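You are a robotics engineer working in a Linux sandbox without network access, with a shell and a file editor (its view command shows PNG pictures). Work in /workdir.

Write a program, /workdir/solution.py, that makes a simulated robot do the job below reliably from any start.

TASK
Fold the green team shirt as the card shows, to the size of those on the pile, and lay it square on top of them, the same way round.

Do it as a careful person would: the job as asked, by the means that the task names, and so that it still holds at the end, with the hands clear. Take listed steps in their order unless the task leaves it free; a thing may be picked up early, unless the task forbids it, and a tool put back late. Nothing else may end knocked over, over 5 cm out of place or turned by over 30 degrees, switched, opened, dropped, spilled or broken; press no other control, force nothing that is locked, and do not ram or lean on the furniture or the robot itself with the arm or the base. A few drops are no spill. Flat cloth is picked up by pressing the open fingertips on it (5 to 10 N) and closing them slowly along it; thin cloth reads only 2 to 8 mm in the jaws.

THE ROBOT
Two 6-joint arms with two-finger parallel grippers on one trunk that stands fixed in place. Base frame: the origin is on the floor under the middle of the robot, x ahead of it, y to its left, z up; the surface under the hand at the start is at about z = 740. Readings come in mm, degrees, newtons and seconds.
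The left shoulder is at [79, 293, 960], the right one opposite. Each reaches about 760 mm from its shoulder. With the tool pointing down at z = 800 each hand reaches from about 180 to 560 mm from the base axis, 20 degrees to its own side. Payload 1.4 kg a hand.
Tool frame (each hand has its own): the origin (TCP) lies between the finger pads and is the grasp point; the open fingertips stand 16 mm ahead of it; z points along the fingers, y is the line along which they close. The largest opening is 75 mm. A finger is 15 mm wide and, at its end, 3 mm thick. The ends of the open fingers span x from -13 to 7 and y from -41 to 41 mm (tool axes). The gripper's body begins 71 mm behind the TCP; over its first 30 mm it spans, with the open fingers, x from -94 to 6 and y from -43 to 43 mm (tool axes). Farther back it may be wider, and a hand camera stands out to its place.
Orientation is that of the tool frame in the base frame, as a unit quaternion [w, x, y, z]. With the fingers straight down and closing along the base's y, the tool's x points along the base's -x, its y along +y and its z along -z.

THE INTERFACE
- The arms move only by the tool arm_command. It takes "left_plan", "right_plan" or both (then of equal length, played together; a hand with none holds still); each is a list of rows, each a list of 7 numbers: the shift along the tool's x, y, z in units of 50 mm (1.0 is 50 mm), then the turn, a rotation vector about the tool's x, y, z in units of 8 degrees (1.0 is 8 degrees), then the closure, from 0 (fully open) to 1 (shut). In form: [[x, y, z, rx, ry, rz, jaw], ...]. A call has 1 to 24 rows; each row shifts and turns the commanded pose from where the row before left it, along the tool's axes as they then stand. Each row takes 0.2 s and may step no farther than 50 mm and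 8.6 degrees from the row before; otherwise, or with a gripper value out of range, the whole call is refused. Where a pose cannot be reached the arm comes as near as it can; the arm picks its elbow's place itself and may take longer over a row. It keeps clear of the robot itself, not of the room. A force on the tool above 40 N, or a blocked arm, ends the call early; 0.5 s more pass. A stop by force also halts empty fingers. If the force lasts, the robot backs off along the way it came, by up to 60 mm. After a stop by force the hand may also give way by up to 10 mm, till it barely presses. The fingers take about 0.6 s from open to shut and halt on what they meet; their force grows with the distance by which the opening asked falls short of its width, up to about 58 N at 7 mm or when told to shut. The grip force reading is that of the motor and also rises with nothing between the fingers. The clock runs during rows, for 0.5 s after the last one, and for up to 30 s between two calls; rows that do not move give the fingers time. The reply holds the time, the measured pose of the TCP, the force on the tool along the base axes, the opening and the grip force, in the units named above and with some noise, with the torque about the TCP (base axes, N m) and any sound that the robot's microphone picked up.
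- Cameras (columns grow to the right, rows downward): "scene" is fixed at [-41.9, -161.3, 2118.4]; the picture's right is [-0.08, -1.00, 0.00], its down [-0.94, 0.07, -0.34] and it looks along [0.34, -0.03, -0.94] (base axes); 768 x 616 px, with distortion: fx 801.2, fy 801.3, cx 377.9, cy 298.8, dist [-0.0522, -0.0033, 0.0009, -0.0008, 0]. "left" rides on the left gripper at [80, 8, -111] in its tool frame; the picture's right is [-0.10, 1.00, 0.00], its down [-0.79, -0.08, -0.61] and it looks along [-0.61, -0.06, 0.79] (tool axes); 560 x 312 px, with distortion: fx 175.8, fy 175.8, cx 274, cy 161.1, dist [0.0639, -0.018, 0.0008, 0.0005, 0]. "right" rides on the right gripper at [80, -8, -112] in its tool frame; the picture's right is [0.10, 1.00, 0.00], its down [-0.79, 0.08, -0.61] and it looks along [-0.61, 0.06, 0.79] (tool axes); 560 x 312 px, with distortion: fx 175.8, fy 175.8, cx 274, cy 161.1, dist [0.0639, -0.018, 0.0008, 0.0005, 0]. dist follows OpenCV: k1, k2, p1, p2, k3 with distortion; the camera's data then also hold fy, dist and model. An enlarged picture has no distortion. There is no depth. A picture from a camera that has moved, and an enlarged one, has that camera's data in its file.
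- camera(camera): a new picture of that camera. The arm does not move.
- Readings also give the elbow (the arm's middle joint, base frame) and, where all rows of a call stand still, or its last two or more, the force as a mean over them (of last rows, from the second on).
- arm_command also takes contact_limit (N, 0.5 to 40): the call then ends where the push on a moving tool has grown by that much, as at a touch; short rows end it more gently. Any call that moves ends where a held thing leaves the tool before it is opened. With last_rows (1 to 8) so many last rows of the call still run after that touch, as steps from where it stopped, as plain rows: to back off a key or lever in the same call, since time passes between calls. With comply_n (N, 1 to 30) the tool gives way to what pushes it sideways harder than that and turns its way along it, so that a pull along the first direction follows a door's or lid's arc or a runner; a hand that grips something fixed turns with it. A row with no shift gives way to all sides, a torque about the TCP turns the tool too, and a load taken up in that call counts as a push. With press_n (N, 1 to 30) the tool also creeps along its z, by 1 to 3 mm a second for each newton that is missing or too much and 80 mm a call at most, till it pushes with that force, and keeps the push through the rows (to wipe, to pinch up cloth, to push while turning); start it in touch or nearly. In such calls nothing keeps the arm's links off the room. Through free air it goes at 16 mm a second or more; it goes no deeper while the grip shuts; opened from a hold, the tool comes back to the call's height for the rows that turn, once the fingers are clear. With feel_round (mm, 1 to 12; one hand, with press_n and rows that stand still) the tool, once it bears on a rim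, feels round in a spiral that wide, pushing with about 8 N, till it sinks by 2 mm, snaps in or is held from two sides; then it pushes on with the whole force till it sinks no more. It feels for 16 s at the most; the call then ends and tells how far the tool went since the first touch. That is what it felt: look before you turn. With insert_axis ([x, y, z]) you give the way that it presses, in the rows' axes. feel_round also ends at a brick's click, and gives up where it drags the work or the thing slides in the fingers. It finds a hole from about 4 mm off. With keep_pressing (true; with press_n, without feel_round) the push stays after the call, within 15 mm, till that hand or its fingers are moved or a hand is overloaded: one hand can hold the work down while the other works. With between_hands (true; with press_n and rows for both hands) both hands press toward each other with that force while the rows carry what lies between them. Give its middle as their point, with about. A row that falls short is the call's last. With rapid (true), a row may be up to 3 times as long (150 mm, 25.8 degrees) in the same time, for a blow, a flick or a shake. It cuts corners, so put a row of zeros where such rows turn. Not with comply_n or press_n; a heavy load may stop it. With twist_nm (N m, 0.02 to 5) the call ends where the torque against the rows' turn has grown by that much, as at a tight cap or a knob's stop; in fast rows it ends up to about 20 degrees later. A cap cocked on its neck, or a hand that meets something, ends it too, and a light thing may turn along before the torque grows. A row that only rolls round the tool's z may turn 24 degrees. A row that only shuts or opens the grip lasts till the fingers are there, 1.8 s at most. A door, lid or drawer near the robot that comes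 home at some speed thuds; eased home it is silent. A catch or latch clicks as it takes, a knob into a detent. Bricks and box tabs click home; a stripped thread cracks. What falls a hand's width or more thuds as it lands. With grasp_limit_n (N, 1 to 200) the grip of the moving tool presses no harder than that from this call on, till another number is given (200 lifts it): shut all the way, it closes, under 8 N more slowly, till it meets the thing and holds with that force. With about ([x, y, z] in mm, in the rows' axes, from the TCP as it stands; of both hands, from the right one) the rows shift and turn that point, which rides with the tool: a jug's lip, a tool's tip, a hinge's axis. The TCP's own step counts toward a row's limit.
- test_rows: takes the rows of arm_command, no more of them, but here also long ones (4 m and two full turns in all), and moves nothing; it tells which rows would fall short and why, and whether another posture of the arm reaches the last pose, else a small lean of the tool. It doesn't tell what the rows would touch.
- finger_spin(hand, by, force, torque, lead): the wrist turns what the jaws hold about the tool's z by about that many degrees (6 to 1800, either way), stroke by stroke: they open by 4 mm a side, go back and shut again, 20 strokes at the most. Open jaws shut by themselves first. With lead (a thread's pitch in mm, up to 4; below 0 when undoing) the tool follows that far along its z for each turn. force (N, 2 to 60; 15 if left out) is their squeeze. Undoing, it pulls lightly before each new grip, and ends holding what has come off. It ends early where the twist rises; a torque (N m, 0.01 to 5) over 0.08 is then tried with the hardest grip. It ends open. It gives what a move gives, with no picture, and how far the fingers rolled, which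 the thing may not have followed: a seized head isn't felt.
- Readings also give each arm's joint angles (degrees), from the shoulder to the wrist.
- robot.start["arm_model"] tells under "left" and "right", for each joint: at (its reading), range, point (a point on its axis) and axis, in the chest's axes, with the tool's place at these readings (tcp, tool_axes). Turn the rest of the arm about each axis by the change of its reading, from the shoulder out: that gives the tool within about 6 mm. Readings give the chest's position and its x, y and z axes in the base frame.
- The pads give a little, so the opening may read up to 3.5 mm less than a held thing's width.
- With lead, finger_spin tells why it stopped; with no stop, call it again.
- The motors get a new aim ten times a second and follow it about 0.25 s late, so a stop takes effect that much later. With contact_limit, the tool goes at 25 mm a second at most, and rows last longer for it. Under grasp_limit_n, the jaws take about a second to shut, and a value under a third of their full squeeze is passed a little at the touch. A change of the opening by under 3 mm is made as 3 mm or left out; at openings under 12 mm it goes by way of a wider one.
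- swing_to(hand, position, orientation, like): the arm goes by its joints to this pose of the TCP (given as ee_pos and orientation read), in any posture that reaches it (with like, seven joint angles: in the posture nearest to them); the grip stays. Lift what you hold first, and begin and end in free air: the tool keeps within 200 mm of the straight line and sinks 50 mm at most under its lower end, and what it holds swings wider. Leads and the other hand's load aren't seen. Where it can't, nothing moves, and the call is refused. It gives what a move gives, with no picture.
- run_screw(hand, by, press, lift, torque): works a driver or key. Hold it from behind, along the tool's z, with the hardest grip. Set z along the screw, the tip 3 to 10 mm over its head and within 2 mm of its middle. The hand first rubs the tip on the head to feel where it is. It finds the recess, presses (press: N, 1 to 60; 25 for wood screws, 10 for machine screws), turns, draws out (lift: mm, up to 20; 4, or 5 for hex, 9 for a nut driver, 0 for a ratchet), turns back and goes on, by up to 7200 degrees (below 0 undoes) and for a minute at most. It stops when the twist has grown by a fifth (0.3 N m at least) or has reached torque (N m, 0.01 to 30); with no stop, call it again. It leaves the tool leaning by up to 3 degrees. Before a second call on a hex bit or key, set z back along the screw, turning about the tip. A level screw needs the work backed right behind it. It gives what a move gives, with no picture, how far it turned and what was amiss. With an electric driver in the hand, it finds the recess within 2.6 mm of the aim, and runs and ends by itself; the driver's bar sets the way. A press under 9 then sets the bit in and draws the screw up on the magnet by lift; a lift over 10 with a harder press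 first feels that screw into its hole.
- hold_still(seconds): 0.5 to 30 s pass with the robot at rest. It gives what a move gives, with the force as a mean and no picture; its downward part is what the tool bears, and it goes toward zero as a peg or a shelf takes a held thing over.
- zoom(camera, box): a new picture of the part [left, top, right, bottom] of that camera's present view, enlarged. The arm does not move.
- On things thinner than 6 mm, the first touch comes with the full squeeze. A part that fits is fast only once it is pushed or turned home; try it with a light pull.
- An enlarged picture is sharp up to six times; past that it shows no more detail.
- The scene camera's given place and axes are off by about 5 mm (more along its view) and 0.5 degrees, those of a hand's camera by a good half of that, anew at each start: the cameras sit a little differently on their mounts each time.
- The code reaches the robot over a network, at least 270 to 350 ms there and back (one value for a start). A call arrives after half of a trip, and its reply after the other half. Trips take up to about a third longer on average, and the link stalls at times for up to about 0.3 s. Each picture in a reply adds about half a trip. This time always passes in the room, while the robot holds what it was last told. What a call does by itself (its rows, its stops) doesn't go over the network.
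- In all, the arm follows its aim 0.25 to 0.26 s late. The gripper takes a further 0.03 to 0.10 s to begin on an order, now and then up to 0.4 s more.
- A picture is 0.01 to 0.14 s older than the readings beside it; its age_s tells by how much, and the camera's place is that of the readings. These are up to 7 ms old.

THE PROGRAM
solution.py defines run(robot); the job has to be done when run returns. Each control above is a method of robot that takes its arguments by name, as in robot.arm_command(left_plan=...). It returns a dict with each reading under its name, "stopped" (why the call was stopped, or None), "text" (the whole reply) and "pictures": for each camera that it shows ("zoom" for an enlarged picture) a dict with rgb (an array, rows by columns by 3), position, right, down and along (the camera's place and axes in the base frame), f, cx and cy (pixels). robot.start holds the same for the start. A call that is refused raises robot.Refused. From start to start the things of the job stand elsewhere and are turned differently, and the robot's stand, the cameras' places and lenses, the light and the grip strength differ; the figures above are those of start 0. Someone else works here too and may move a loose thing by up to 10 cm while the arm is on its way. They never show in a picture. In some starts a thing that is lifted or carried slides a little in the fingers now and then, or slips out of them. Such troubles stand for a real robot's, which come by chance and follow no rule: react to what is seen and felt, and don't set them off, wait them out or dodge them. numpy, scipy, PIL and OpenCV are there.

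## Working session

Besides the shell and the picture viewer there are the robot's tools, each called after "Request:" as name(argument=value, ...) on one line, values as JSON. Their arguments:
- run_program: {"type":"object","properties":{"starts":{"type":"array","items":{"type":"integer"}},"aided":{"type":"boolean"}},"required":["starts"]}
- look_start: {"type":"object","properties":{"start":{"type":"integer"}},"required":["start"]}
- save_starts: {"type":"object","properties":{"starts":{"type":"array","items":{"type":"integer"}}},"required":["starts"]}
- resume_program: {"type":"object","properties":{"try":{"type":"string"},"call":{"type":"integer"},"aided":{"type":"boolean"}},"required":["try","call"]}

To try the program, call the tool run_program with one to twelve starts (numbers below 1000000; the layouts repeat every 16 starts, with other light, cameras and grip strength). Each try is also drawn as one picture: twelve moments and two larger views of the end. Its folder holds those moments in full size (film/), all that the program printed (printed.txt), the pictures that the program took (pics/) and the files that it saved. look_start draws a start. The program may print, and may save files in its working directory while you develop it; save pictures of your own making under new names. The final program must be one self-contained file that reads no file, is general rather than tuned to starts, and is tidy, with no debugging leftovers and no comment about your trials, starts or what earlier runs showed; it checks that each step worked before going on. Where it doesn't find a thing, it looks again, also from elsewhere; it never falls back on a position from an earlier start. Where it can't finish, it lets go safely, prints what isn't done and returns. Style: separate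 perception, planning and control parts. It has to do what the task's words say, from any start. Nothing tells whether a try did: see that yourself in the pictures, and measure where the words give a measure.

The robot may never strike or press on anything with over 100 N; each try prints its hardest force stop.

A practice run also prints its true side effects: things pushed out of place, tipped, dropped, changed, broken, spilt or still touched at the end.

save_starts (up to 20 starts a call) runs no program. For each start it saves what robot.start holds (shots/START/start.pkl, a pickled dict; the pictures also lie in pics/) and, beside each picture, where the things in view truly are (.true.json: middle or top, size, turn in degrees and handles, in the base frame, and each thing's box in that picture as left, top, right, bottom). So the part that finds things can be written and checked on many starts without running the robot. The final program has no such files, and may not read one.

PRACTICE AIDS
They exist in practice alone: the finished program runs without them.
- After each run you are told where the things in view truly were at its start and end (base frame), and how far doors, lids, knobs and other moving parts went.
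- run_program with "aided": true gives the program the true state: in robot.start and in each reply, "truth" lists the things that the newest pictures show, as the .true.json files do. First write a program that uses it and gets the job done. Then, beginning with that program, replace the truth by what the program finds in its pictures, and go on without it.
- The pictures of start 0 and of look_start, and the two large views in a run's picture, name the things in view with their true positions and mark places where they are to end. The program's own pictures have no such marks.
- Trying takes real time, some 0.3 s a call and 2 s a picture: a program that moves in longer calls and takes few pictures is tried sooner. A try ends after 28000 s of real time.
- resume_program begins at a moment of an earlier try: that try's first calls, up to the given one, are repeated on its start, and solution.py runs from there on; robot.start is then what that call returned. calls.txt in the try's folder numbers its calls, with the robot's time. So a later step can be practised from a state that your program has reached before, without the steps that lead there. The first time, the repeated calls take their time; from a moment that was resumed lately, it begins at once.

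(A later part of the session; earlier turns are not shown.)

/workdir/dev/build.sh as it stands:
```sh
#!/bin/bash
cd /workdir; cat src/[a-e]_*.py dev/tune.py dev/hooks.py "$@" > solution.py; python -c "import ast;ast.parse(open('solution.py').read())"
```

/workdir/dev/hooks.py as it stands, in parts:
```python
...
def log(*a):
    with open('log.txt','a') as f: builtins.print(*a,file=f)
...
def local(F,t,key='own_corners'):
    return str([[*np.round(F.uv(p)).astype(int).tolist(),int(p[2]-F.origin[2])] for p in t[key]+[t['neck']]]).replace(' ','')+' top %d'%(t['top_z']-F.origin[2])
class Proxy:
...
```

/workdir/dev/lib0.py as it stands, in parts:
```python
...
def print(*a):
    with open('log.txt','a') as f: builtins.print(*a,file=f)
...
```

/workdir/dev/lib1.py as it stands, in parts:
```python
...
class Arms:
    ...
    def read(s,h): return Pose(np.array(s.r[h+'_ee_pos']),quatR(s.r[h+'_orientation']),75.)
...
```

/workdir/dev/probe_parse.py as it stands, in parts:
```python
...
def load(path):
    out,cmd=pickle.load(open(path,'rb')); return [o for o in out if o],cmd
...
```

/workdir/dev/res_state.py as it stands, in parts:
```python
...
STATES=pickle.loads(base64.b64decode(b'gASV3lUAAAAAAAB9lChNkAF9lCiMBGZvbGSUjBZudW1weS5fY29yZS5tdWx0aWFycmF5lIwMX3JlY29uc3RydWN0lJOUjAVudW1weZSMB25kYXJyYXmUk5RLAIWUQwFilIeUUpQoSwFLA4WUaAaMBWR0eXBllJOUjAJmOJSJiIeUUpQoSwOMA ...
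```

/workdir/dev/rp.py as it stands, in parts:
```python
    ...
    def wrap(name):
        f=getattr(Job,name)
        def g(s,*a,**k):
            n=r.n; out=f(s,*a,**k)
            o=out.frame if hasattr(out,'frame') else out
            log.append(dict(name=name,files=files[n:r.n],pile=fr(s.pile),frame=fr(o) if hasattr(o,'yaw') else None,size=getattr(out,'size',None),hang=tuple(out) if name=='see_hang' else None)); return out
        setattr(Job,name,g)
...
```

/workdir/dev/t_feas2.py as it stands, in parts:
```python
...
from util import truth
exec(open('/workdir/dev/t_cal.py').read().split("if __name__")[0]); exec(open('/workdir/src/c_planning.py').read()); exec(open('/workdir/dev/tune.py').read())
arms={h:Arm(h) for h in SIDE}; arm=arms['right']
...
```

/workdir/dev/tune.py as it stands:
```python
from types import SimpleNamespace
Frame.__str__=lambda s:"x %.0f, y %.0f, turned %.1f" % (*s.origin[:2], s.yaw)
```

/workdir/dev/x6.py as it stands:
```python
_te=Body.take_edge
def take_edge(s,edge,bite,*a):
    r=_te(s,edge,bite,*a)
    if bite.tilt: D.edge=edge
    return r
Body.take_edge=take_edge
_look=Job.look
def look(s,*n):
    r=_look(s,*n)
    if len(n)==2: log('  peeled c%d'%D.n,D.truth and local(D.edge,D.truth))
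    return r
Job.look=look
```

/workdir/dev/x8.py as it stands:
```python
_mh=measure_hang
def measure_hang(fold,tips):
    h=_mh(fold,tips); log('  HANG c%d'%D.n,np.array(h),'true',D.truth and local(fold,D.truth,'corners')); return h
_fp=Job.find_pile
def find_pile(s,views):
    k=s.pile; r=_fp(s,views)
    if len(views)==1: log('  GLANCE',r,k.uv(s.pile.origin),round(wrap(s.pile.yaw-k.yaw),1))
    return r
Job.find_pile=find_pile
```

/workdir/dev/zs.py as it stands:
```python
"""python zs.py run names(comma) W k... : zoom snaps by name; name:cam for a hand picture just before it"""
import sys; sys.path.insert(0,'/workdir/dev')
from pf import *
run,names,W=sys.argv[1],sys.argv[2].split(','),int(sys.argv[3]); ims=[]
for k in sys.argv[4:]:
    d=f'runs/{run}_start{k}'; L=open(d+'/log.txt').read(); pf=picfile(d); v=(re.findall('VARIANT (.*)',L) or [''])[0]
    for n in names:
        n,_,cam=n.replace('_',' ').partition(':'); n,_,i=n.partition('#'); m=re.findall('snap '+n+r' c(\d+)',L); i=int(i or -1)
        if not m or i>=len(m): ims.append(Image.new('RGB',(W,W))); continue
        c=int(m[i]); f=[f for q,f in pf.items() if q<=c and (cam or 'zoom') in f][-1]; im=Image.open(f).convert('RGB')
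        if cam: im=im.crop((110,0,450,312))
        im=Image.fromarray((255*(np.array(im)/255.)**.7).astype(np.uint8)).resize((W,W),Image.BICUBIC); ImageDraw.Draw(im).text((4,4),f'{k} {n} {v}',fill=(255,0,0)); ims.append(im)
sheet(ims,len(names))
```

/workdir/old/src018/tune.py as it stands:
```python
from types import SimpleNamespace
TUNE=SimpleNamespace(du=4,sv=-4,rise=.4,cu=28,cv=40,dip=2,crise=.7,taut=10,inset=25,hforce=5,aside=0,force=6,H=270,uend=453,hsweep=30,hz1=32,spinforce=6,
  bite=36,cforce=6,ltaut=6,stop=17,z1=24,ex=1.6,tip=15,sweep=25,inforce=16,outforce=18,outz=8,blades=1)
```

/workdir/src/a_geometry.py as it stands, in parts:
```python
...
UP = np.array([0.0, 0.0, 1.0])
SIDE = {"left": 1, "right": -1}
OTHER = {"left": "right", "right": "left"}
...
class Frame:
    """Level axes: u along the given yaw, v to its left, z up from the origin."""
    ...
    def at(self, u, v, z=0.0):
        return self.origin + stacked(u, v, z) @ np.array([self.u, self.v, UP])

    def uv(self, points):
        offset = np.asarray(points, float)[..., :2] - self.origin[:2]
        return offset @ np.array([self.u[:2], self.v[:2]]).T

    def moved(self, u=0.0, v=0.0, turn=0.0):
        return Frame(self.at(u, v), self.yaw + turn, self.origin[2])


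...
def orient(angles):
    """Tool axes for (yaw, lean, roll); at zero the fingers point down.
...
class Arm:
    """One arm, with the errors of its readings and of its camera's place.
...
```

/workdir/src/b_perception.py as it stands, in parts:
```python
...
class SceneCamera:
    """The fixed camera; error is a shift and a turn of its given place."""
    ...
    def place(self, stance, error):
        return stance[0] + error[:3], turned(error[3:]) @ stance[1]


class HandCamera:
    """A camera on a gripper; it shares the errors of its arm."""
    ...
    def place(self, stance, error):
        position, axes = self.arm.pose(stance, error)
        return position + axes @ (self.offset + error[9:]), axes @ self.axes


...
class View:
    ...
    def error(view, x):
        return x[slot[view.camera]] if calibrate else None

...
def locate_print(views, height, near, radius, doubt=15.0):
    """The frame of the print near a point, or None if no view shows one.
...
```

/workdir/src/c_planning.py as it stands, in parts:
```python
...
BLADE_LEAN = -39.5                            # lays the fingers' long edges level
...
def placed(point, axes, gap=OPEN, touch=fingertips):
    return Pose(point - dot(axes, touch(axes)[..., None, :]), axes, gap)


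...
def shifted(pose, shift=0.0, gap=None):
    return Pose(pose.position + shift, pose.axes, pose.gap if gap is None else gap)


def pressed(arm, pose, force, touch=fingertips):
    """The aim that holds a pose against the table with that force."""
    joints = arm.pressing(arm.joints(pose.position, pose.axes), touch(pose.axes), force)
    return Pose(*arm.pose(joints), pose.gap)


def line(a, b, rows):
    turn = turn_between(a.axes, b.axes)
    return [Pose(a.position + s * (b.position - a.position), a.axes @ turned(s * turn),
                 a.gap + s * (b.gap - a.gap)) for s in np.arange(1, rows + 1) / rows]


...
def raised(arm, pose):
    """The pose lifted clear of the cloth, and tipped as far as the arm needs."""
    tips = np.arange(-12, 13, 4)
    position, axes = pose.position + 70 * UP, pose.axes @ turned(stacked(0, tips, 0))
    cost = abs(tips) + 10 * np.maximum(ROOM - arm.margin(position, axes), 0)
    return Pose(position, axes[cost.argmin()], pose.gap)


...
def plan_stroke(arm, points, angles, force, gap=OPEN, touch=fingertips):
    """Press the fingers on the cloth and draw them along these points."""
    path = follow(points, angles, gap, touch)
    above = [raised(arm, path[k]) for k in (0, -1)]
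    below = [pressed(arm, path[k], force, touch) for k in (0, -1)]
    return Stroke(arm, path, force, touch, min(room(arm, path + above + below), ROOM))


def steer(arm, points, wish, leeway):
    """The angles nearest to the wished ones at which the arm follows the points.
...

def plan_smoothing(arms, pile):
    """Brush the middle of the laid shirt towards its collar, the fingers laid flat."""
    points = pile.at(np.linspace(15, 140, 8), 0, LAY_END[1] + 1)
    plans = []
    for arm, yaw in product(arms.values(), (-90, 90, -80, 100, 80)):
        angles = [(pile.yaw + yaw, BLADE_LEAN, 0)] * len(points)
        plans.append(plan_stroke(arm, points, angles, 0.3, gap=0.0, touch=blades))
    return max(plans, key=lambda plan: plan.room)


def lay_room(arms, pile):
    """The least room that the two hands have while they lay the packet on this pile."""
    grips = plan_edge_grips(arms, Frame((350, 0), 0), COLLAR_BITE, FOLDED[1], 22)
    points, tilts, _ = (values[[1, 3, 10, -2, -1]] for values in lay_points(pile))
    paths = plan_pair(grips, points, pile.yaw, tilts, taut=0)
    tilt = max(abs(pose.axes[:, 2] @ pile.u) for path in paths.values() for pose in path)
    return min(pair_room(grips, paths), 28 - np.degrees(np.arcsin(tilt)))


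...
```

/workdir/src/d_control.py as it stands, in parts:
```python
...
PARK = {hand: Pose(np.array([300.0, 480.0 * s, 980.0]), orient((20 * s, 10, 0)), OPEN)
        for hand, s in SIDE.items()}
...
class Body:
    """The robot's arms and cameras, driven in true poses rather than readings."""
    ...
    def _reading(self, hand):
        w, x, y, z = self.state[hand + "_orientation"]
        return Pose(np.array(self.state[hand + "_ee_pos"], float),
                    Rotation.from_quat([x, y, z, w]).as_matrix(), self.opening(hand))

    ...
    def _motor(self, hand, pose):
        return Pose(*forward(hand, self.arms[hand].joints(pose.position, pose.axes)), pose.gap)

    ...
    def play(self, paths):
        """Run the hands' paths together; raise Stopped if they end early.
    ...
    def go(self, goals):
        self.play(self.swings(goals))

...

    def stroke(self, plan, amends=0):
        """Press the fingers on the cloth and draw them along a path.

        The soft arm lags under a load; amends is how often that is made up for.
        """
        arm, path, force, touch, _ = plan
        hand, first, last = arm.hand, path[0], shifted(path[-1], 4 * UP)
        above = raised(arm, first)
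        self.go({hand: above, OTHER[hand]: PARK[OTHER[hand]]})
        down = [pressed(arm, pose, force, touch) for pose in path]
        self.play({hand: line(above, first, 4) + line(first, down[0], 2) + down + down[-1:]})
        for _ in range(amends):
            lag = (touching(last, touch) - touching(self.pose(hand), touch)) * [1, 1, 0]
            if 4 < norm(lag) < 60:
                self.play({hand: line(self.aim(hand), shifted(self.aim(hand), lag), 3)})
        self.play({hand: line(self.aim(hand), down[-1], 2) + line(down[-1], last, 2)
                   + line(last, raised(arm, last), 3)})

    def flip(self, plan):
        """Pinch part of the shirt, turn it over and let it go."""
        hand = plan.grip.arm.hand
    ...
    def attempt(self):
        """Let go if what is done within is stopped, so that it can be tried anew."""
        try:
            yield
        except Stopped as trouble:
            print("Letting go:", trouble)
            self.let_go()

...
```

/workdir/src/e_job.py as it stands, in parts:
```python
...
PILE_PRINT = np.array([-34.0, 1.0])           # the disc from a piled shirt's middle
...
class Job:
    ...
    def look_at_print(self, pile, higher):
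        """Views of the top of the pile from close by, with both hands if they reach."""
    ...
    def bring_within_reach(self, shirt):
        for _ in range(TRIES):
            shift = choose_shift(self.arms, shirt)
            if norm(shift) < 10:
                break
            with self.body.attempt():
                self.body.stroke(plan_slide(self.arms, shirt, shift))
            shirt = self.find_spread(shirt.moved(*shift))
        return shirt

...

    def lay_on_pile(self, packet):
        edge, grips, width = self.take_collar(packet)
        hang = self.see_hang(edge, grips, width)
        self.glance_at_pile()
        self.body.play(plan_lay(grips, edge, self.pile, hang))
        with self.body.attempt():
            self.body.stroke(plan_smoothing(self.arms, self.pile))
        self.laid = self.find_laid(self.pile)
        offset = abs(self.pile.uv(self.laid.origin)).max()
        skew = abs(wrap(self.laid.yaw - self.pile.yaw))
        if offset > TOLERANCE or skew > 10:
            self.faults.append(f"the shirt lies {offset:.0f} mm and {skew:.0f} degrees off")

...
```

View /tmp/a.png

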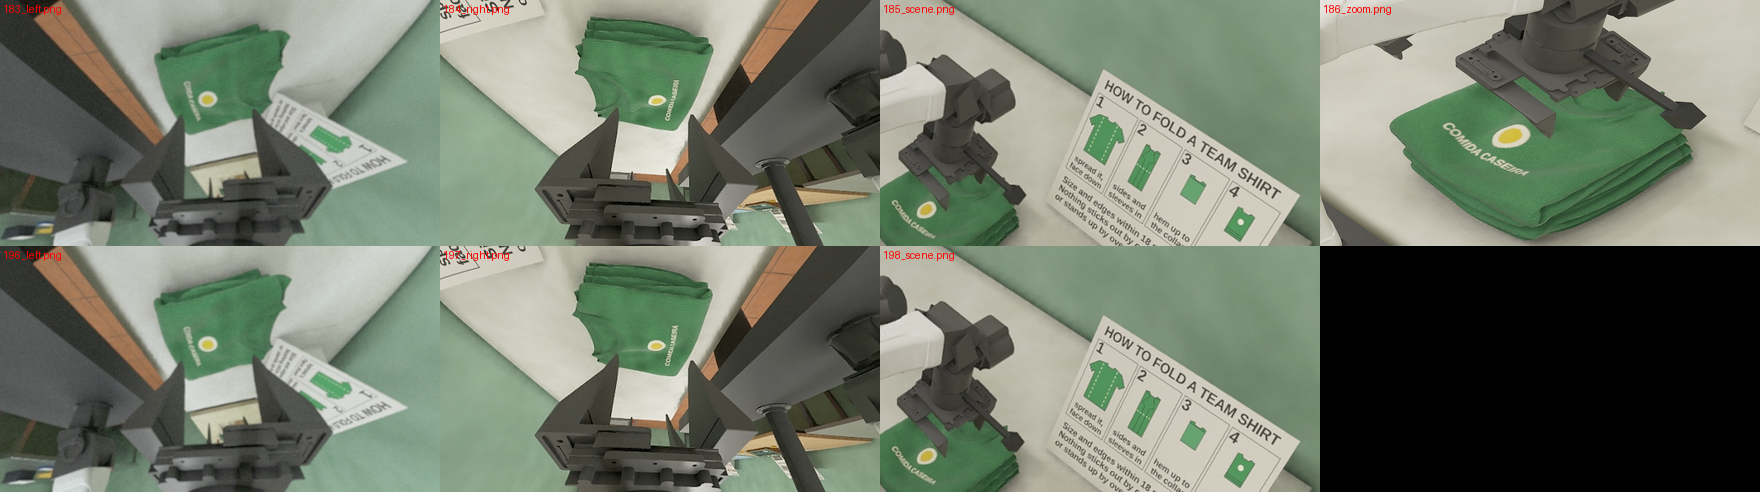

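```bash
cd /workdir; cp -r src old/src029; python - <<'E'
exec(open('dev/ed.py').read())
a=open('src/c_planning.py').read(); i=a.index('def plan_smoothing'); j=a.index('def lay_room')
a=a[:i]+'''def plan_smoothing(arm, pile):
    """Brush the middle of the laid shirt towards its collar, the fingers laid flat."""
    points, plans = pile.at(np.linspace(15, 140, 8), 0, 17), []
    for yaw in (-90, -80, -70):
        angles = [(pile.yaw + yaw, BLADE_LEAN, 0)] * len(points)
        plans.append(plan_stroke(arm, points, angles, 0.3, gap=0.0, touch=blades))
    return max(plans, key=lambda plan: plan.room)


def plan_hold(arm, pile):
    """Come in low from the left, under the other arm, and pin that shirt's fold end."""
    point = pile.at(-85, 15, 8)
    angles, = steer(arm, point, (pile.yaw - 90, 33, 10), [(1, 0), (4, 4), (4, 4)])
    down = placed(point, orient(angles), 0.0)
    near = shifted(down, 30 * UP)
    far = shifted(near, 30 * UP + 70 * pile.v)
    return [far] + line(far, near, 2) + line(near, down, 4) + line(down, pressed(arm, down, 6), 2)


'''+a[j:]
open('src/c_planning.py','w').write(a)
a=open('src/d_control.py').read()
a=a.replace('''    def stroke(self, plan, amends=0):
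        """Press the fingers on the cloth and draw them along a path.

        The soft arm lags under a load; amends is how often that is made up for.
        """
        arm, path, force, touch, _ = plan
        hand, first, last = arm.hand, path[0], shifted(path[-1], 4 * UP)
        above = raised(arm, first)
        self.go({hand: above, OTHER[hand]: PARK[OTHER[hand]]})
''','''    def stroke(self, plan, amends=0, hold=None):
        """Press the fingers on the cloth and draw them along a path.

        The soft arm lags under a load; amends is how often that is made up for.
        hold is a path along which the other hand comes to hold the cloth down.
        """
        arm, path, force, touch, _ = plan
        hand, other, first, last = arm.hand, OTHER[arm.hand], path[0], shifted(path[-1], 4 * UP)
        above = raised(arm, first)
        self.go({hand: above, other: PARK[other]})
        if hold:
            self.go({other: hold[0]})
            self.play({other: hold + hold[-1:]})
''').replace('''                   + line(last, raised(arm, last), 3)})
''','''                   + line(last, raised(arm, last), 3)})
        if hold:
            self.play({other: hold[::-1]})
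''')
open('src/d_control.py','w').write(a)
a=open('src/e_job.py').read()
a=a.replace('''        with self.body.attempt():
            self.body.stroke(plan_smoothing(self.arms, self.pile))
        self.laid''','''        self.smooth()
        self.laid''').replace('''    def lay_on_pile(self, packet):''','''    def smooth(self):
        """Brush the laid shirt flat with one hand while the other keeps it in place."""
        with self.body.attempt():
            self.body.stroke(plan_smoothing(self.arms["right"], self.pile),
                             hold=plan_hold(self.arms["left"], self.pile))
        self.body.go({"left": PARK["left"]})

    def lay_on_pile(self, packet):''')
open('src/e_job.py','w').write(a)
E
cat > dev/x9.py <<'E'
_sm=Job.smooth
def smooth(s):
    V=s.look_at_print(s.pile,0); log('  BEFORE c%d'%D.n,D.truth and local(D.pile,D.truth,'corners')); _sm(s)
Job.smooth=smooth
E
dev/build.sh dev/x6.py dev/x8.py dev/x9.py; python dev/sim.py 0 1 2 4 11 15 2>&1 | tail; grep -c margin /tmp/dry/log.txt; grep margin /tmp/dry/log.txt | head
```

```text
The shirt lies folded on the pile.
The shirt lies folded on the pile.
The shirt lies folded on the pile.
The shirt lies folded on the pile.
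The shirt lies folded on the pile.
The shirt lies folded on the pile.
0
```

Request:
run_program(starts=[412,413,414,415,417,418,419,420,422,425,426,427], aided=true)

```text
start 412: the program ran to its end; ended at 323 s after 167 calls; force stops 0; side effects: none; picture: runs/034_start412/film.png
truly, at the start (base frame, mm): green team shirt middle [532.0, 19.0, 742.0], its own corners (two of the hem, then the upper outer ends) [[275.0, -167.0, 742.0], [269.0, 197.0, 743.0], [654.0, 296.0, 743.0], [663.0, -253.0, 743.0]], the middle of its top edge [756.0, 23.0, 742.0], 100% lying open; folded team shirt middle [331.0, -337.0, 792.0], turned -92.0 degrees; folded team shirt middle [333.0, -344.0, 771.0], turned -91.0 degrees; folded team shirt middle [339.0, -340.0, 750.0], turned -93.0 degrees
truly, at the end (base frame, mm): green team shirt middle [309.0, -335.0, 814.0], its own corners (two of the hem, then the upper outer ends) [[435.0, -295.0, 815.0], [417.0, -366.0, 811.0], [252.0, -370.0, 808.0], [337.0, -350.0, 807.0]], the middle of its top edge [416.0, -337.0, 821.0], 27% lying open; folded team shirt middle [329.0, -335.0, 792.0], turned -90.0 degrees; folded team shirt middle [334.0, -342.0, 771.0], turned -89.0 degrees; folded team shirt middle [337.0, -338.0, 750.0], turned -92.0 degrees
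Letting go: stopped in row 13 (left hand): the arm was blocked; the commanded pose is now the measured one
The shirt lies folded on the pile.

start 413: the program ran to its end; ended at 304 s after 163 calls; force stops 0; side effects: none; picture: runs/034_start413/film.png
truly, at the start (base frame, mm): green team shirt middle [489.0, 52.0, 742.0], its own corners (two of the hem, then the upper outer ends) [[249.0, -156.0, 742.0], [212.0, 207.0, 743.0], [587.0, 338.0, 743.0], [643.0, -208.0, 743.0]], the middle of its top edge [712.0, 75.0, 742.0], 100% lying open; folded team shirt middle [320.0, -358.0, 792.0], turned -103.0 degrees; folded team shirt middle [320.0, -373.0, 771.0], turned -102.0 degrees; folded team shirt middle [327.0, -366.0, 750.0], turned -105.0 degrees
truly, at the end (base frame, mm): green team shirt middle [312.0, -352.0, 813.0], its own corners (two of the hem, then the upper outer ends) [[423.0, -360.0, 813.0], [413.0, -409.0, 813.0], [347.0, -325.0, 817.0], [322.0, -388.0, 810.0]], the middle of its top edge [423.0, -383.0, 817.0], 27% lying open; folded team shirt middle [323.0, -355.0, 792.0], turned -102.0 degrees; folded team shirt middle [324.0, -371.0, 771.0], turned -101.0 degrees; folded team shirt middle [330.0, -365.0, 750.0], turned -103.0 degrees
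The shirt lies folded on the pile.

start 414: the program ran to its end; ended at 304 s after 154 calls; force stops 0; side effects: none; picture: runs/034_start414/film.png
truly, at the start (base frame, mm): green team shirt middle [530.0, 168.0, 742.0], its own corners (two of the hem, then the upper outer ends) [[302.0, -53.0, 742.0], [245.0, 307.0, 743.0], [613.0, 458.0, 743.0], [698.0, -84.0, 743.0]], the middle of its top edge [751.0, 202.0, 742.0], 100% lying open; folded team shirt middle [439.0, -268.0, 792.0], turned -96.0 degrees; folded team shirt middle [441.0, -278.0, 771.0], turned -95.0 degrees; folded team shirt middle [447.0, -275.0, 750.0], turned -97.0 degrees
truly, at the end (base frame, mm): green team shirt middle [432.0, -261.0, 813.0], its own corners (two of the hem, then the upper outer ends) [[549.0, -249.0, 813.0], [534.0, -307.0, 810.0], [447.0, -239.0, 813.0], [439.0, -286.0, 810.0]], the middle of its top edge [550.0, -267.0, 813.0], 29% lying open; folded team shirt middle [432.0, -266.0, 792.0], turned -95.0 degrees; folded team shirt middle [433.0, -276.0, 771.0], turned -94.0 degrees; folded team shirt middle [439.0, -272.0, 750.0], turned -96.0 degrees
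The shirt lies folded on the pile.

start 415: the program ran to its end; ended at 321 s after 169 calls; force stops 0; side effects: none; picture: runs/034_start415/film.png
truly, at the start (base frame, mm): green team shirt middle [461.0, 25.0, 742.0], its own corners (two of the hem, then the upper outer ends) [[203.0, -160.0, 742.0], [199.0, 205.0, 743.0], [585.0, 301.0, 743.0], [591.0, -248.0, 743.0]], the middle of its top edge [685.0, 27.0, 742.0], 100% lying open; folded team shirt middle [361.0, -452.0, 792.0], turned -79.0 degrees; folded team shirt middle [367.0, -453.0, 771.0], turned -78.0 degrees; folded team shirt middle [372.0, -446.0, 750.0], turned -81.0 degrees
truly, at the end (base frame, mm): green team shirt middle [355.0, -444.0, 813.0], its own corners (two of the hem, then the upper outer ends) [[464.0, -400.0, 812.0], [481.0, -449.0, 815.0], [376.0, -410.0, 815.0], [381.0, -478.0, 812.0]], the middle of its top edge [465.0, -421.0, 816.0], 28% lying open; folded team shirt middle [363.0, -444.0, 792.0], turned -77.0 degrees; folded team shirt middle [369.0, -445.0, 771.0], turned -76.0 degrees; folded team shirt middle [374.0, -438.0, 750.0], turned -79.0 degrees
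The shirt lies folded on the pile.

start 417: the program ran to its end; ended at 305 s after 158 calls; force stops 0; side effects: none; picture: runs/034_start417/film.png
truly, at the start (base frame, mm): green team shirt middle [518.0, 131.0, 742.0], its own corners (two of the hem, then the upper outer ends) [[255.0, -47.0, 742.0], [262.0, 318.0, 743.0], [650.0, 403.0, 743.0], [640.0, -146.0, 743.0]], the middle of its top edge [742.0, 127.0, 742.0], 100% lying open; folded team shirt middle [454.0, -311.0, 792.0], turned -87.0 degrees; folded team shirt middle [461.0, -314.0, 771.0], turned -86.0 degrees; folded team shirt middle [465.0, -310.0, 750.0], turned -88.0 degrees
truly, at the end (base frame, mm): green team shirt middle [437.0, -297.0, 812.0], its own corners (two of the hem, then the upper outer ends) [[553.0, -260.0, 814.0], [542.0, -325.0, 811.0], [444.0, -275.0, 811.0], [457.0, -344.0, 812.0]], the middle of its top edge [552.0, -280.0, 820.0], 27% lying open; folded team shirt middle [446.0, -298.0, 792.0], turned -85.0 degrees; folded team shirt middle [453.0, -299.0, 771.0], turned -84.0 degrees; folded team shirt middle [458.0, -295.0, 750.0], turned -86.0 degrees
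The shirt lies folded on the pile.

start 418: the program ran to its end; ended at 362 s after 195 calls; force stops 0; side effects: none; picture: runs/034_start418/film.png
truly, at the start (base frame, mm): green team shirt middle [453.0, -38.0, 742.0], its own corners (two of the hem, then the upper outer ends) [[177.0, -195.0, 742.0], [212.0, 169.0, 743.0], [606.0, 223.0, 743.0], [553.0, -323.0, 743.0]], the middle of its top edge [676.0, -59.0, 742.0], 100% lying open; folded team shirt middle [411.0, -517.0, 792.0], turned -69.0 degrees; folded team shirt middle [417.0, -522.0, 771.0], turned -68.0 degrees; folded team shirt middle [420.0, -512.0, 750.0], turned -70.0 degrees
truly, at the end (base frame, mm): green team shirt middle [409.0, -500.0, 815.0], its own corners (two of the hem, then the upper outer ends) [[493.0, -443.0, 820.0], [524.0, -486.0, 818.0], [397.0, -464.0, 815.0], [426.0, -531.0, 810.0]], the middle of its top edge [514.0, -462.0, 815.0], 26% lying open; folded team shirt middle [418.0, -508.0, 792.0], turned -68.0 degrees; folded team shirt middle [424.0, -516.0, 771.0], turned -67.0 degrees; folded team shirt middle [427.0, -507.0, 750.0], turned -69.0 degrees; folding card middle [704.0, -594.0, 873.0], turned -88.0 degrees
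Not done: no chest print shows on top of the pile
Not done: I lost sight of the pile

start 419: the program ran to its end; ended at 289 s after 160 calls; force stops 0; side effects: none; picture: runs/034_start419/film.png
truly, at the start (base frame, mm): green team shirt middle [498.0, 71.0, 742.0], its own corners (two of the hem, then the upper outer ends) [[249.0, -127.0, 742.0], [228.0, 238.0, 743.0], [609.0, 352.0, 743.0], [641.0, -196.0, 743.0]], the middle of its top edge [722.0, 83.0, 742.0], 100% lying open; folded team shirt middle [461.0, -420.0, 792.0], turned -102.0 degrees; folded team shirt middle [462.0, -435.0, 771.0], turned -101.0 degrees; folded team shirt middle [468.0, -429.0, 750.0], turned -104.0 degrees
truly, at the end (base frame, mm): green team shirt middle [448.0, -404.0, 814.0], its own corners (two of the hem, then the upper outer ends) [[561.0, -401.0, 811.0], [558.0, -450.0, 812.0], [451.0, -386.0, 811.0], [454.0, -444.0, 812.0]], the middle of its top edge [558.0, -421.0, 810.0], 27% lying open; folded team shirt middle [460.0, -405.0, 792.0], turned -100.0 degrees; folded team shirt middle [461.0, -420.0, 771.0], turned -99.0 degrees; folded team shirt middle [468.0, -416.0, 750.0], turned -102.0 degrees
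The shirt lies folded on the pile.

start 420: the program ran to its end; ended at 325 s after 174 calls; force stops 0; side effects: none; picture: runs/034_start420/film.png
truly, at the start (base frame, mm): green team shirt middle [478.0, 63.0, 742.0], its own corners (two of the hem, then the upper outer ends) [[261.0, -169.0, 742.0], [186.0, 188.0, 743.0], [545.0, 358.0, 743.0], [659.0, -179.0, 743.0]], the middle of its top edge [697.0, 109.0, 742.0], 100% lying open; folded team shirt middle [355.0, -439.0, 792.0], turned -119.0 degrees; folded team shirt middle [354.0, -442.0, 771.0], turned -118.0 degrees
truly, at the end (base frame, mm): green team shirt middle [353.0, -424.0, 812.0], its own corners (two of the hem, then the upper outer ends) [[472.0, -451.0, 811.0], [443.0, -501.0, 813.0], [384.0, -399.0, 815.0], [353.0, -475.0, 812.0]], the middle of its top edge [459.0, -474.0, 810.0], 28% lying open; folded team shirt middle [354.0, -424.0, 792.0], turned -117.0 degrees; folded team shirt middle [353.0, -428.0, 771.0], turned -116.0 degrees; folded team shirt middle [361.0, -424.0, 750.0], turned -118.0 degrees
The shirt lies folded on the pile.

start 422: the program ran to its end; ended at 352 s after 182 calls; force stops 0; side effects: none; picture: runs/034_start422/film.png
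truly, at the start (base frame, mm): green team shirt middle [483.0, 32.0, 742.0], its own corners (two of the hem, then the upper outer ends) [[206.0, -124.0, 742.0], [243.0, 239.0, 743.0], [637.0, 293.0, 743.0], [582.0, -254.0, 742.0]], the middle of its top edge [706.0, 10.0, 742.0], 100% lying open; folded team shirt middle [406.0, -473.0, 792.0], turned -91.0 degrees; folded team shirt middle [409.0, -480.0, 771.0], turned -90.0 degrees; folded team shirt middle [414.0, -476.0, 750.0], turned -93.0 degrees
truly, at the end (base frame, mm): green team shirt middle [407.0, -463.0, 813.0], its own corners (two of the hem, then the upper outer ends) [[521.0, -425.0, 820.0], [519.0, -497.0, 814.0], [419.0, -432.0, 812.0], [420.0, -492.0, 808.0]], the middle of its top edge [522.0, -466.0, 819.0], 28% lying open
The shirt lies folded on the pile.

start 425: the program ran to its end; ended at 326 s after 174 calls; force stops 0; side effects: none; picture: runs/034_start425/film.png
truly, at the start (base frame, mm): green team shirt middle [540.0, 155.0, 742.0], its own corners (two of the hem, then the upper outer ends) [[249.0, 27.0, 742.0], [321.0, 385.0, 743.0], [718.0, 400.0, 743.0], [611.0, -139.0, 743.0]], the middle of its top edge [759.0, 112.0, 742.0], 100% lying open; folded team shirt middle [418.0, -345.0, 792.0], turned -89.0 degrees; folded team shirt middle [424.0, -350.0, 771.0], turned -88.0 degrees; folded team shirt middle [426.0, -346.0, 750.0], turned -91.0 degrees
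truly, at the end (base frame, mm): green team shirt middle [407.0, -334.0, 814.0], its own corners (two of the hem, then the upper outer ends) [[504.0, -312.0, 815.0], [523.0, -344.0, 818.0], [411.0, -288.0, 816.0], [414.0, -364.0, 811.0]], the middle of its top edge [517.0, -330.0, 821.0], 27% lying open; folded team shirt middle [413.0, -333.0, 792.0], turned -88.0 degrees; folded team shirt middle [419.0, -337.0, 771.0], turned -87.0 degrees; folded team shirt middle [422.0, -333.0, 750.0], turned -89.0 degrees
Not done: no chest print shows on top of the pile

start 426: the program ran to its end; ended at 324 s after 171 calls; force stops 0; side effects: none; picture: runs/034_start426/film.png
truly, at the start (base frame, mm): green team shirt middle [519.0, 63.0, 742.0], its own corners (two of the hem, then the upper outer ends) [[314.0, -179.0, 742.0], [221.0, 173.0, 743.0], [571.0, 361.0, 743.0], [712.0, -170.0, 743.0]], the middle of its top edge [735.0, 121.0, 742.0], 100% lying open; folded team shirt middle [361.0, -353.0, 792.0], turned -88.0 degrees; folded team shirt middle [368.0, -358.0, 771.0], turned -87.0 degrees; folded team shirt middle [370.0, -354.0, 750.0], turned -90.0 degrees
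truly, at the end (base frame, mm): green team shirt middle [373.0, -351.0, 813.0], its own corners (two of the hem, then the upper outer ends) [[479.0, -328.0, 813.0], [471.0, -375.0, 812.0], [392.0, -332.0, 812.0], [384.0, -389.0, 812.0]], the middle of its top edge [494.0, -338.0, 807.0], 27% lying open; folded team shirt middle [366.0, -350.0, 792.0], turned -87.0 degrees; folded team shirt middle [373.0, -354.0, 771.0], turned -86.0 degrees; folded team shirt middle [377.0, -350.0, 750.0], turned -89.0 degrees
Not done: the shirt lies 25 mm and 15 degrees off

start 427: the program ran to its end; ended at 315 s after 167 calls; force stops 0; side effects: none; picture: runs/034_start427/film.png
truly, at the start (base frame, mm): green team shirt middle [460.0, -67.0, 742.0], its own corners (two of the hem, then the upper outer ends) [[199.0, -248.0, 742.0], [201.0, 117.0, 743.0], [588.0, 207.0, 743.0], [585.0, -342.0, 743.0]], the middle of its top edge [684.0, -68.0, 742.0], 100% lying open
truly, at the end (base frame, mm): green team shirt middle [394.0, -546.0, 812.0], its own corners (two of the hem, then the upper outer ends) [[494.0, -472.0, 811.0], [519.0, -529.0, 813.0], [367.0, -514.0, 817.0], [429.0, -569.0, 810.0]], the middle of its top edge [494.0, -499.0, 812.0], 28% lying open
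The shirt lies folded on the pile.
```

```bash
cd /workdir; for k in 412 413 414 415 417 418 419 420 422 425 426 427; do echo "== $k $(grep -c STOP runs/034_start$k/log.txt) stops"; grep -h "BEFORE\|snap seen\|snap end" runs/034_start$k/log.txt | sed 's/own.*corners//' | cut -c1-150; grep -h "print at" runs/034_start$k/log.txt | head -1 | cut -c1-32; done; grep -h -B6 -A4 STOP runs/034_start412/log.txt | cut -c1-220; cat dev/zz.py | head -20
```

```text
== 412 1 stops
  BEFORE c144 [[-124,-100,24],[104,-87,11],[112,83,15],[-115,114,5],[85,-1,17]] top 40
  snap seen c156  [[-131,-100,24],[95,-85,9],[108,80,22],[-127,112,4],[79,2,16]] top 40
  snap end c167  [[-129,-98,24],[97,-85,9],[111,81,20],[-123,115,5],[79,3,18]] top 40
    print at [-17.9   5.9] -5.5 
== 413 0 stops
  BEFORE c140 [[-117,-98,13],[85,-111,13],[100,99,15],[-103,117,22],[104,-6,14]] top 36
  snap seen c152  [[-116,-104,13],[86,-115,9],[95,100,10],[-107,111,21],[103,-10,14]] top 32
  snap end c163  [[-120,-103,13],[82,-118,8],[94,97,9],[-106,112,11],[101,-12,14]] top 31
    print at [-5.8 -3.2] -0.9 tr
== 414 0 stops
  BEFORE c132 [[-105,-114,19],[97,-99,26],[129,79,8],[-98,115,20],[109,2,27]] top 55
  snap seen c144  [[-98,-108,10],[108,-93,14],[107,115,5],[-97,118,20],[122,17,13]] top 31
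  snap end c154  [[-96,-107,9],[107,-90,12],[104,121,5],[-100,120,21],[120,23,10]] top 30
    print at [6.4 9.9] 4.2 true 
== 415 0 stops
  BEFORE c143 [[-107,112,9],[-114,-101,12],[112,-87,7],[114,88,11],[105,0,14]] top 35
  snap seen c156  [[-96,105,10],[-102,-107,12],[124,-95,6],[126,82,10],[117,-6,13]] top 30
  snap end c169  [[-95,104,10],[-105,-108,11],[121,-100,5],[127,77,8],[115,-11,13]] top 29
    print at [-1.7  1.5] 1.3 tru
== 417 0 stops
  BEFORE c134 [[-118,-101,25],[100,-97,8],[118,90,11],[-107,114,5],[106,10,20]] top 34
  snap seen c146  [[-114,113,4],[-122,-103,14],[95,-97,7],[111,90,10],[102,11,17]] top 33
  snap end c158  [[-113,111,5],[-121,-105,13],[97,-99,6],[111,91,10],[103,9,17]] top 33
    print at [3.3 5.2] -1.7 true
== 418 0 stops
  BEFORE c142 [[-104,109,5],[-109,-105,14],[112,-81,10],[106,97,18],[104,2,19]] top 41
  snap end c195  [[-96,106,9],[-79,-106,19],[129,-75,3],[112,104,16],[118,9,12]] top 49
== 419 0 stops
  BEFORE c135 [[-116,-89,20],[104,-89,12],[115,90,10],[-93,105,3],[101,5,11]] top 46
  snap seen c147  [[-125,-88,21],[100,-82,1],[100,96,9],[-113,100,7],[89,10,9]] top 35
  snap end c160  [[-126,-86,21],[95,-89,10],[104,95,9],[-102,111,6],[90,6,7]] top 36
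    print at [-9.4  5.3] 2.8 tru
== 420 0 stops
  BEFORE c149 [[-110,-102,20],[115,-99,4],[124,92,3],[-107,105,13],[118,4,8]] top 32
  snap seen c161  [[-107,-96,20],[118,-93,2],[125,97,2],[-105,110,11],[119,9,7]] top 32
  snap end c174  [[-108,-97,19],[116,-95,1],[125,96,2],[-107,109,12],[117,7,7]] top 31
    print at [ 7.5 -0.6] 0.6 tru
== 422 0 stops
  BEFORE c156 [[-105,-104,5],[116,-90,10],[124,94,12],[-102,114,16],[108,-3,26]] top 43
  snap seen c169  [[-102,-103,5],[120,-87,9],[126,99,8],[-100,113,16],[116,0,15]] top 32
  snap end c182  [[-101,112,16],[-105,-104,3],[118,-91,8],[125,95,8],[113,-6,16]] top 32
    print at [ 7.5 -4.9] 0.2 tru
== 425 0 stops
  BEFORE c134 [[-109,104,3],[-105,-112,10],[112,-86,16],[113,86,8],[100,-7,20]] top 41
  snap seen c146  [[-113,102,4],[-91,-119,12],[117,-81,6],[108,88,6],[100,2,18]] top 38
  snap end c174  [[-58,-56,5],[-28,-277,9],[179,-232,7],[164,-61,6],[159,-148,18]] top 36
    print at [-3.1 -2.1] 9.3 tru
== 426 0 stops
  BEFORE c147 [[-98,107,18],[-103,-109,29],[102,-105,10],[111,99,3],[118,1,19]] top 35
  snap seen c160  [[-91,104,11],[-78,-107,15],[130,-83,19],[117,103,5],[133,7,5]] top 51
  snap end c171  [[-94,106,9],[-82,-102,20],[129,-78,20],[114,110,4],[131,13,3]] top 43
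    print at [24.6  9.9] 15.3 tr
== 427 0 stops
  BEFORE c142 [[-94,108,4],[-107,-95,23],[121,-101,8],[127,86,14],[109,-5,11]] top 37
  snap seen c154  [[-91,107,5],[-103,-94,25],[125,-102,6],[131,86,12],[114,-6,9]] top 39
  snap end c167  [[-91,105,6],[-109,-97,23],[120,-109,5],[130,79,10],[112,-12,9]] top 37
    print at [9.9 1.1] -1.6 true
   cover 0.99
   cover 0.97
   fit 3 views; from x 264, y 19, turned -0.2 -> x 256, y 33, turned -1.6 size [-50.3 -31.   31. ] doubt 1.9 true [[14,-45,20],[6,28,16],[332,247,2],[350,-258,2],[476,0,2]] top 29
  c60 t=95.5 rt=319 right n=10 room=14 at=[ 300. -478.  980.] [-20.  10.   0.] err=[0.1 2.1 0.5] F=[5.1, -3.3, 2.7] op=75.1
  c61 t=99.3 rt=323 left n=14 room=8 at=[553. 239. 791.] [54.  9. -2.] err=[-0.4 -2.   3.9] F=[-10.5, 1.3, 0.6] op=46.1
  c62 t=103.0 rt=352 left n=14 room=9 at=[571. 232. 759.] [54.  8. -2.] err=[ 8.6  0.1 24.7] F=[6.5, -0.1, 7.2] op=1.7
   STOP stopped in row 13 (left hand): the arm was blocked; the commanded pose is now the measured one []
  c64 t=110.6 rt=448 left n=26 room=-8 at=[584. -16. 851.] [-33.  46.  21.] err=[0. 0. 0.] F=[-8.5, 6.7, -1.4] op=30.2
  c65 t=112.1 rt=462 left n=2 room=26 at=[579. -12. 850.] [-34.  44.  22.] err=[ -4.8   3.8 -13.4] F=[-6.9, 4.3, -1.4] op=30.2
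  c65 t=112.1 rt=462 right n=2 room=17 at=[ 300. -475.  992.] [-21.  10.   0.] err=[-0.5  2.   0.2] F=[4.3, -2.3, 2.6] op=75.1
  c66 t=114.0 rt=474 left n=4 room=26 at=[585. -18. 862.] [-34.  46.  21.] err=[ 1.4 -1.6 -1.4] F=[0.8, -0.8, -0.2] op=40.3
"""python zz.py run name[#i][:cam] cols W k... : one snap per start, as a grid"""
import sys,subprocess
from PIL import Image
run,name,cols,W=sys.argv[1],sys.argv[2],int(sys.argv[3]),int(sys.argv[4]); ks=sys.argv[5:]
if not ks:
    import glob; ks=sorted((d.split('start')[1] for d in glob.glob(f'/workdir/runs/{run}_start*')),key=int)
subprocess.run(['python','/workdir/dev/zs.py',run,name,str(W),*ks],check=True)
im=Image.open('/tmp/a.png'); w=im.size[0]; rows=-(-len(ks)//cols); o=Image.new('RGB',(cols*w,rows*W))
for i in range(len(ks)): o.paste(im.crop((0,i*W,w,(i+1)*W)),((i%cols)*w,(i//cols)*W))
o.save('/tmp/a.png')
```

```bash
cd /workdir; python dev/zz.py 034 end 4 420
```

```text
(no output)
```

View /tmp/a.png

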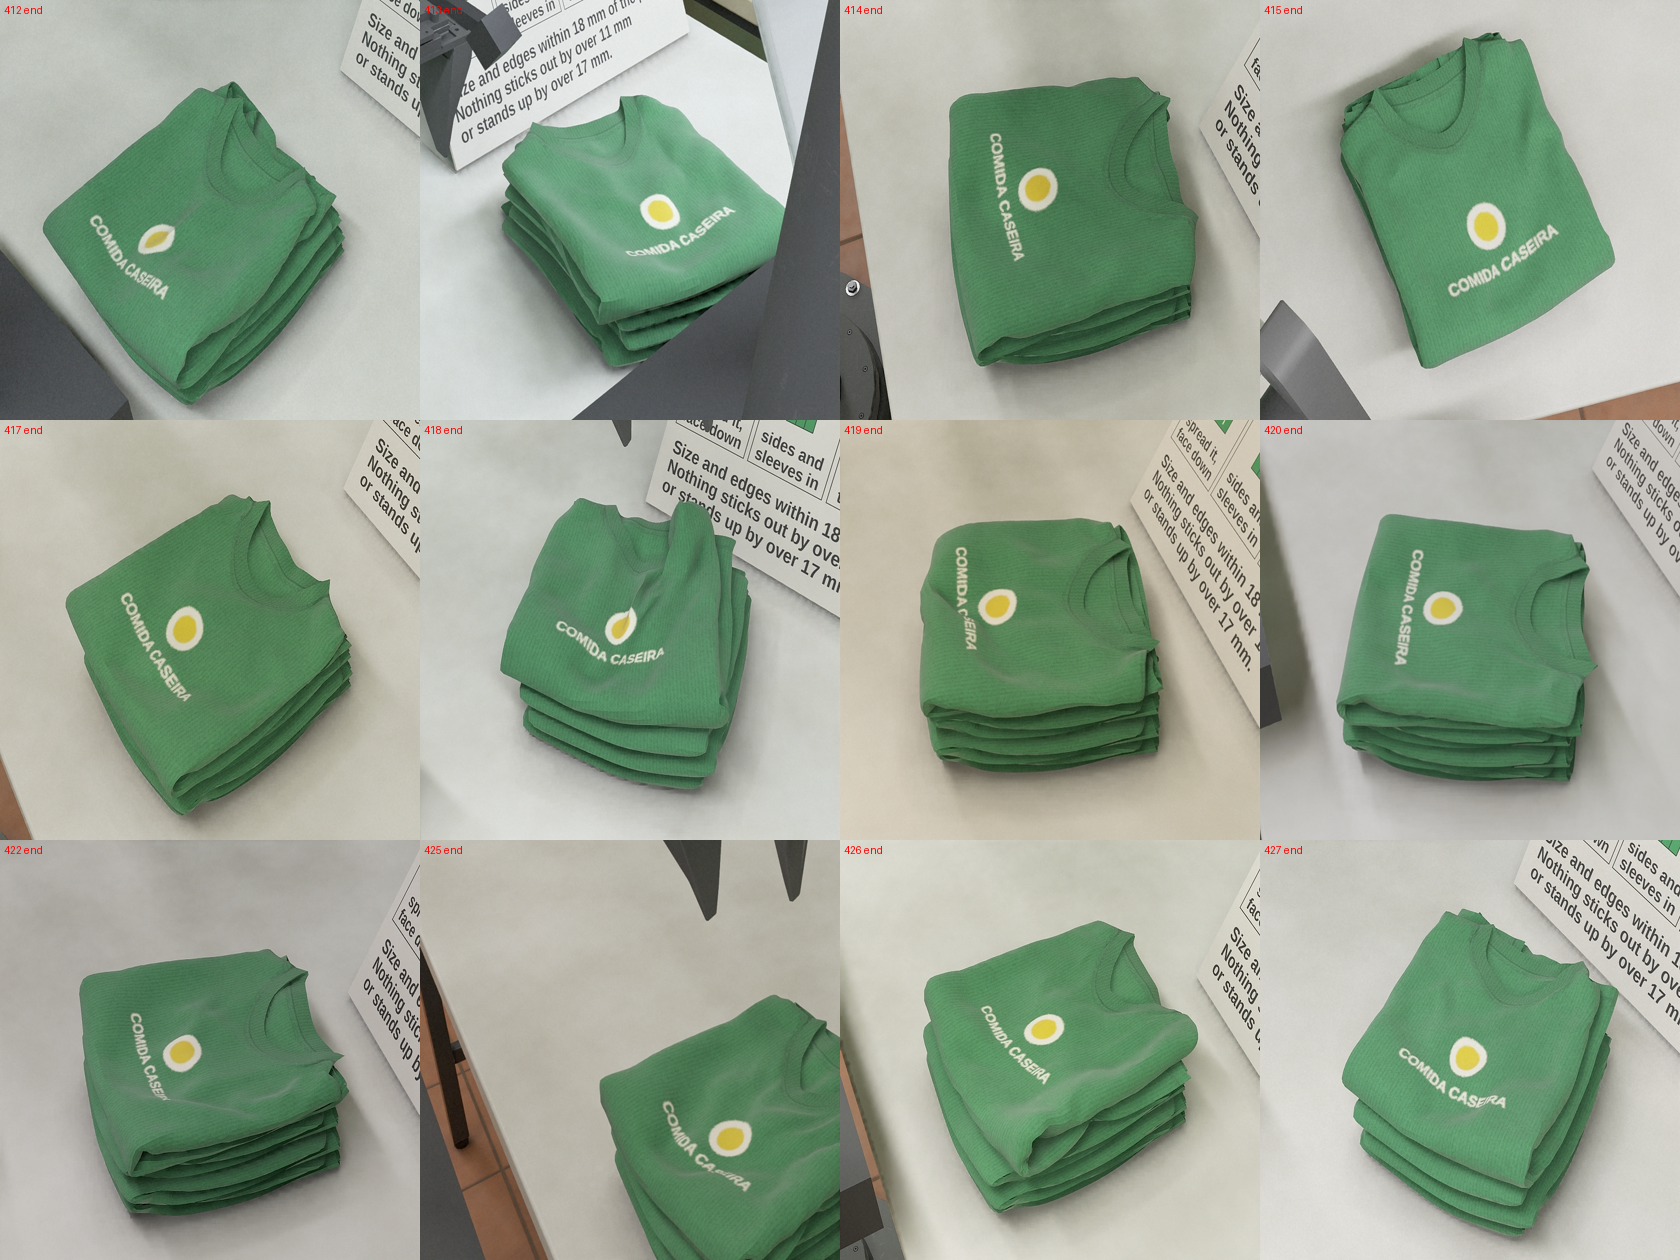

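```bash
cd /workdir; cat > dev/mkres2.py <<'E'
import sys,glob,pickle,base64,re,numpy as np
S={}
for d in sorted(glob.glob(f'/workdir/runs/{sys.argv[1]}_start*')):
    st=pickle.load(open(d+'/state.pkl','rb')); L=open(d+'/log.txt').read(); k=int(d.split('start')[1]); L,after=L.split('BEFORE')
    x,y,t=map(float,re.findall(r'    pile x (-?\d+), y (-?\d+), turned (-?[\d.]+)',L)[-1])
    S[k]=dict(errors=st['errors'],mounts=st['mounts'],pile=(np.array([x,y,802.]),t)); print(k,after.split()[0],end='; ')
open('/workdir/dev/res_state.py','w').write('import base64\nSTATES=pickle.loads(base64.b64decode(%r))\n'%base64.b64encode(pickle.dumps(S)))
E
python dev/mkres2.py 034
cat > dev/res2.py <<'E'
def _F(f): return Frame(f[0],f[1],f[0][2])
def restore(robot):
    S=STATES[START]; j=Job.__new__(Job); b=Body.__new__(Body); b.robot=robot; b.state=robot.start; b.arms={h:Arm(h) for h in SIDE}
    b.cameras={'scene':SceneCamera()}; b.cameras['scene'].error[:]=S['errors']['scene']
    for h in SIDE:
        b.arms[h].error[:]=S['errors'][h]; c=HandCamera.__new__(HandCamera); c.arm=b.arms[h]; c.error=c.arm.error; c.offset,c.axes=S['mounts'][h]; b.cameras[h]=c
    j.body,j.arms,j.pile,j.laid,j.faults=b,b.arms,_F(S['pile']),None,[]; D.job=j; D.pile=pile=j.pile; b.aims={}
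    for h,s in SIDE.items():
        point=pile.at(-25,105*s,150); a,=steer(b.arms[h],point,(pile.yaw-90*s,18,0),[(10,3),(6,6),(8,4)]); b.aims[h]=b._motor(h,placed(point,orient(a)))
    log('aim-reading',[b.aims[h].position-b._reading(h).position for h in SIDE])
    return j
def report(j,name):
    V=j.look_at_print(j.pile,0); m=locate_print(V,827,j.pile.origin,180,6); l=m and m.moved(*-PILE_PRINT)
    print(name,'print',l and (j.pile.uv(l.origin).round(),round(wrap(l.yaw-j.pile.yaw)),round(l.origin[2]-802)),D.truth and local(D.pile,D.truth,'corners'))
def hold_at(arm,pile,u,v,lean,force=6):
    point=pile.at(u,v,8); angles,=steer(arm,point,(pile.yaw-90,lean,10),[(1,0),(4,4),(4,4)]); down=placed(point,orient(angles),0.0)
    near=shifted(down,30*UP); far=shifted(near,30*UP+70*pile.v)
    return [far]+line(far,near,2)+line(near,down,4)+line(down,pressed(arm,down,force),2)
def brush(j,points,lean=BLADE_LEAN,hold=(-85,0,37),gap=0.):
    arm=j.arms['right']; plan=max((plan_stroke(arm,points,[(j.pile.yaw+y,lean,0)]*len(points),0.3,gap=gap,touch=blades) for y in (-90,-80,-70)),key=lambda p:p.room)
    j.body.stroke(plan,hold=hold and hold_at(j.arms['left'],j.pile,*hold)); j.body.go({'left':PARK['left']})
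def run(robot):
    try: experiment(restore(Proxy(robot)))
    except Exception: print(traceback.format_exc()[-500:])
E
cat > dev/v3.py <<'E'
def experiment(j):
    for z in (30,23):
        brush(j,j.pile.at(np.linspace(15,140,8),0,z)); report(j,'z%d'%z)
E
dev/build.sh dev/res_state.py dev/res2.py dev/v3.py
```

```text
412 c144; 413 c140; 414 c132; 415 c143; 417 c134; 418 c142; 419 c135; 420 c149; 422 c156; 425 c134; 426 c147; 427 c142; 
```

Request:
resume_program(try="034_start418", call=142, aided=true)

```text
start 418: the program ran to its end; ended at 328 s after 23 calls; force stops 0; side effects: uniforme pile was pushed out of place; picture: runs/035_start418/film.png
truly, at the start (base frame, mm): green team shirt middle [453.0, -38.0, 742.0], its own corners (two of the hem, then the upper outer ends) [[177.0, -195.0, 742.0], [212.0, 169.0, 743.0], [606.0, 223.0, 743.0], [553.0, -323.0, 743.0]], the middle of its top edge [676.0, -59.0, 742.0], 100% lying open; folded team shirt middle [411.0, -517.0, 792.0], turned -69.0 degrees; folded team shirt middle [417.0, -522.0, 771.0], turned -68.0 degrees; folded team shirt middle [420.0, -512.0, 750.0], turned -70.0 degrees
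truly, at the end (base frame, mm): green team shirt middle [396.0, -186.0, 815.0], its own corners (two of the hem, then the upper outer ends) [[495.0, -149.0, 820.0], [510.0, -201.0, 821.0], [399.0, -150.0, 817.0], [406.0, -218.0, 810.0]], the middle of its top edge [508.0, -175.0, 819.0], 27% lying open; folded team shirt middle [406.0, -192.0, 792.0], turned -82.0 degrees; folded team shirt middle [412.0, -195.0, 771.0], turned -81.0 degrees; folded team shirt middle [417.0, -189.0, 750.0], turned -84.0 degrees
z30 print (array([2., 7.]), 3, 24) [[-105,109,5],[-109,-102,18],[112,-81,9],[105,97,18],[103,3,17]] top 39
z23 print (array([1., 7.]), 3, 24) [[-105,108,5],[-109,-103,18],[112,-81,9],[104,98,18],[103,3,17]] top 39
```

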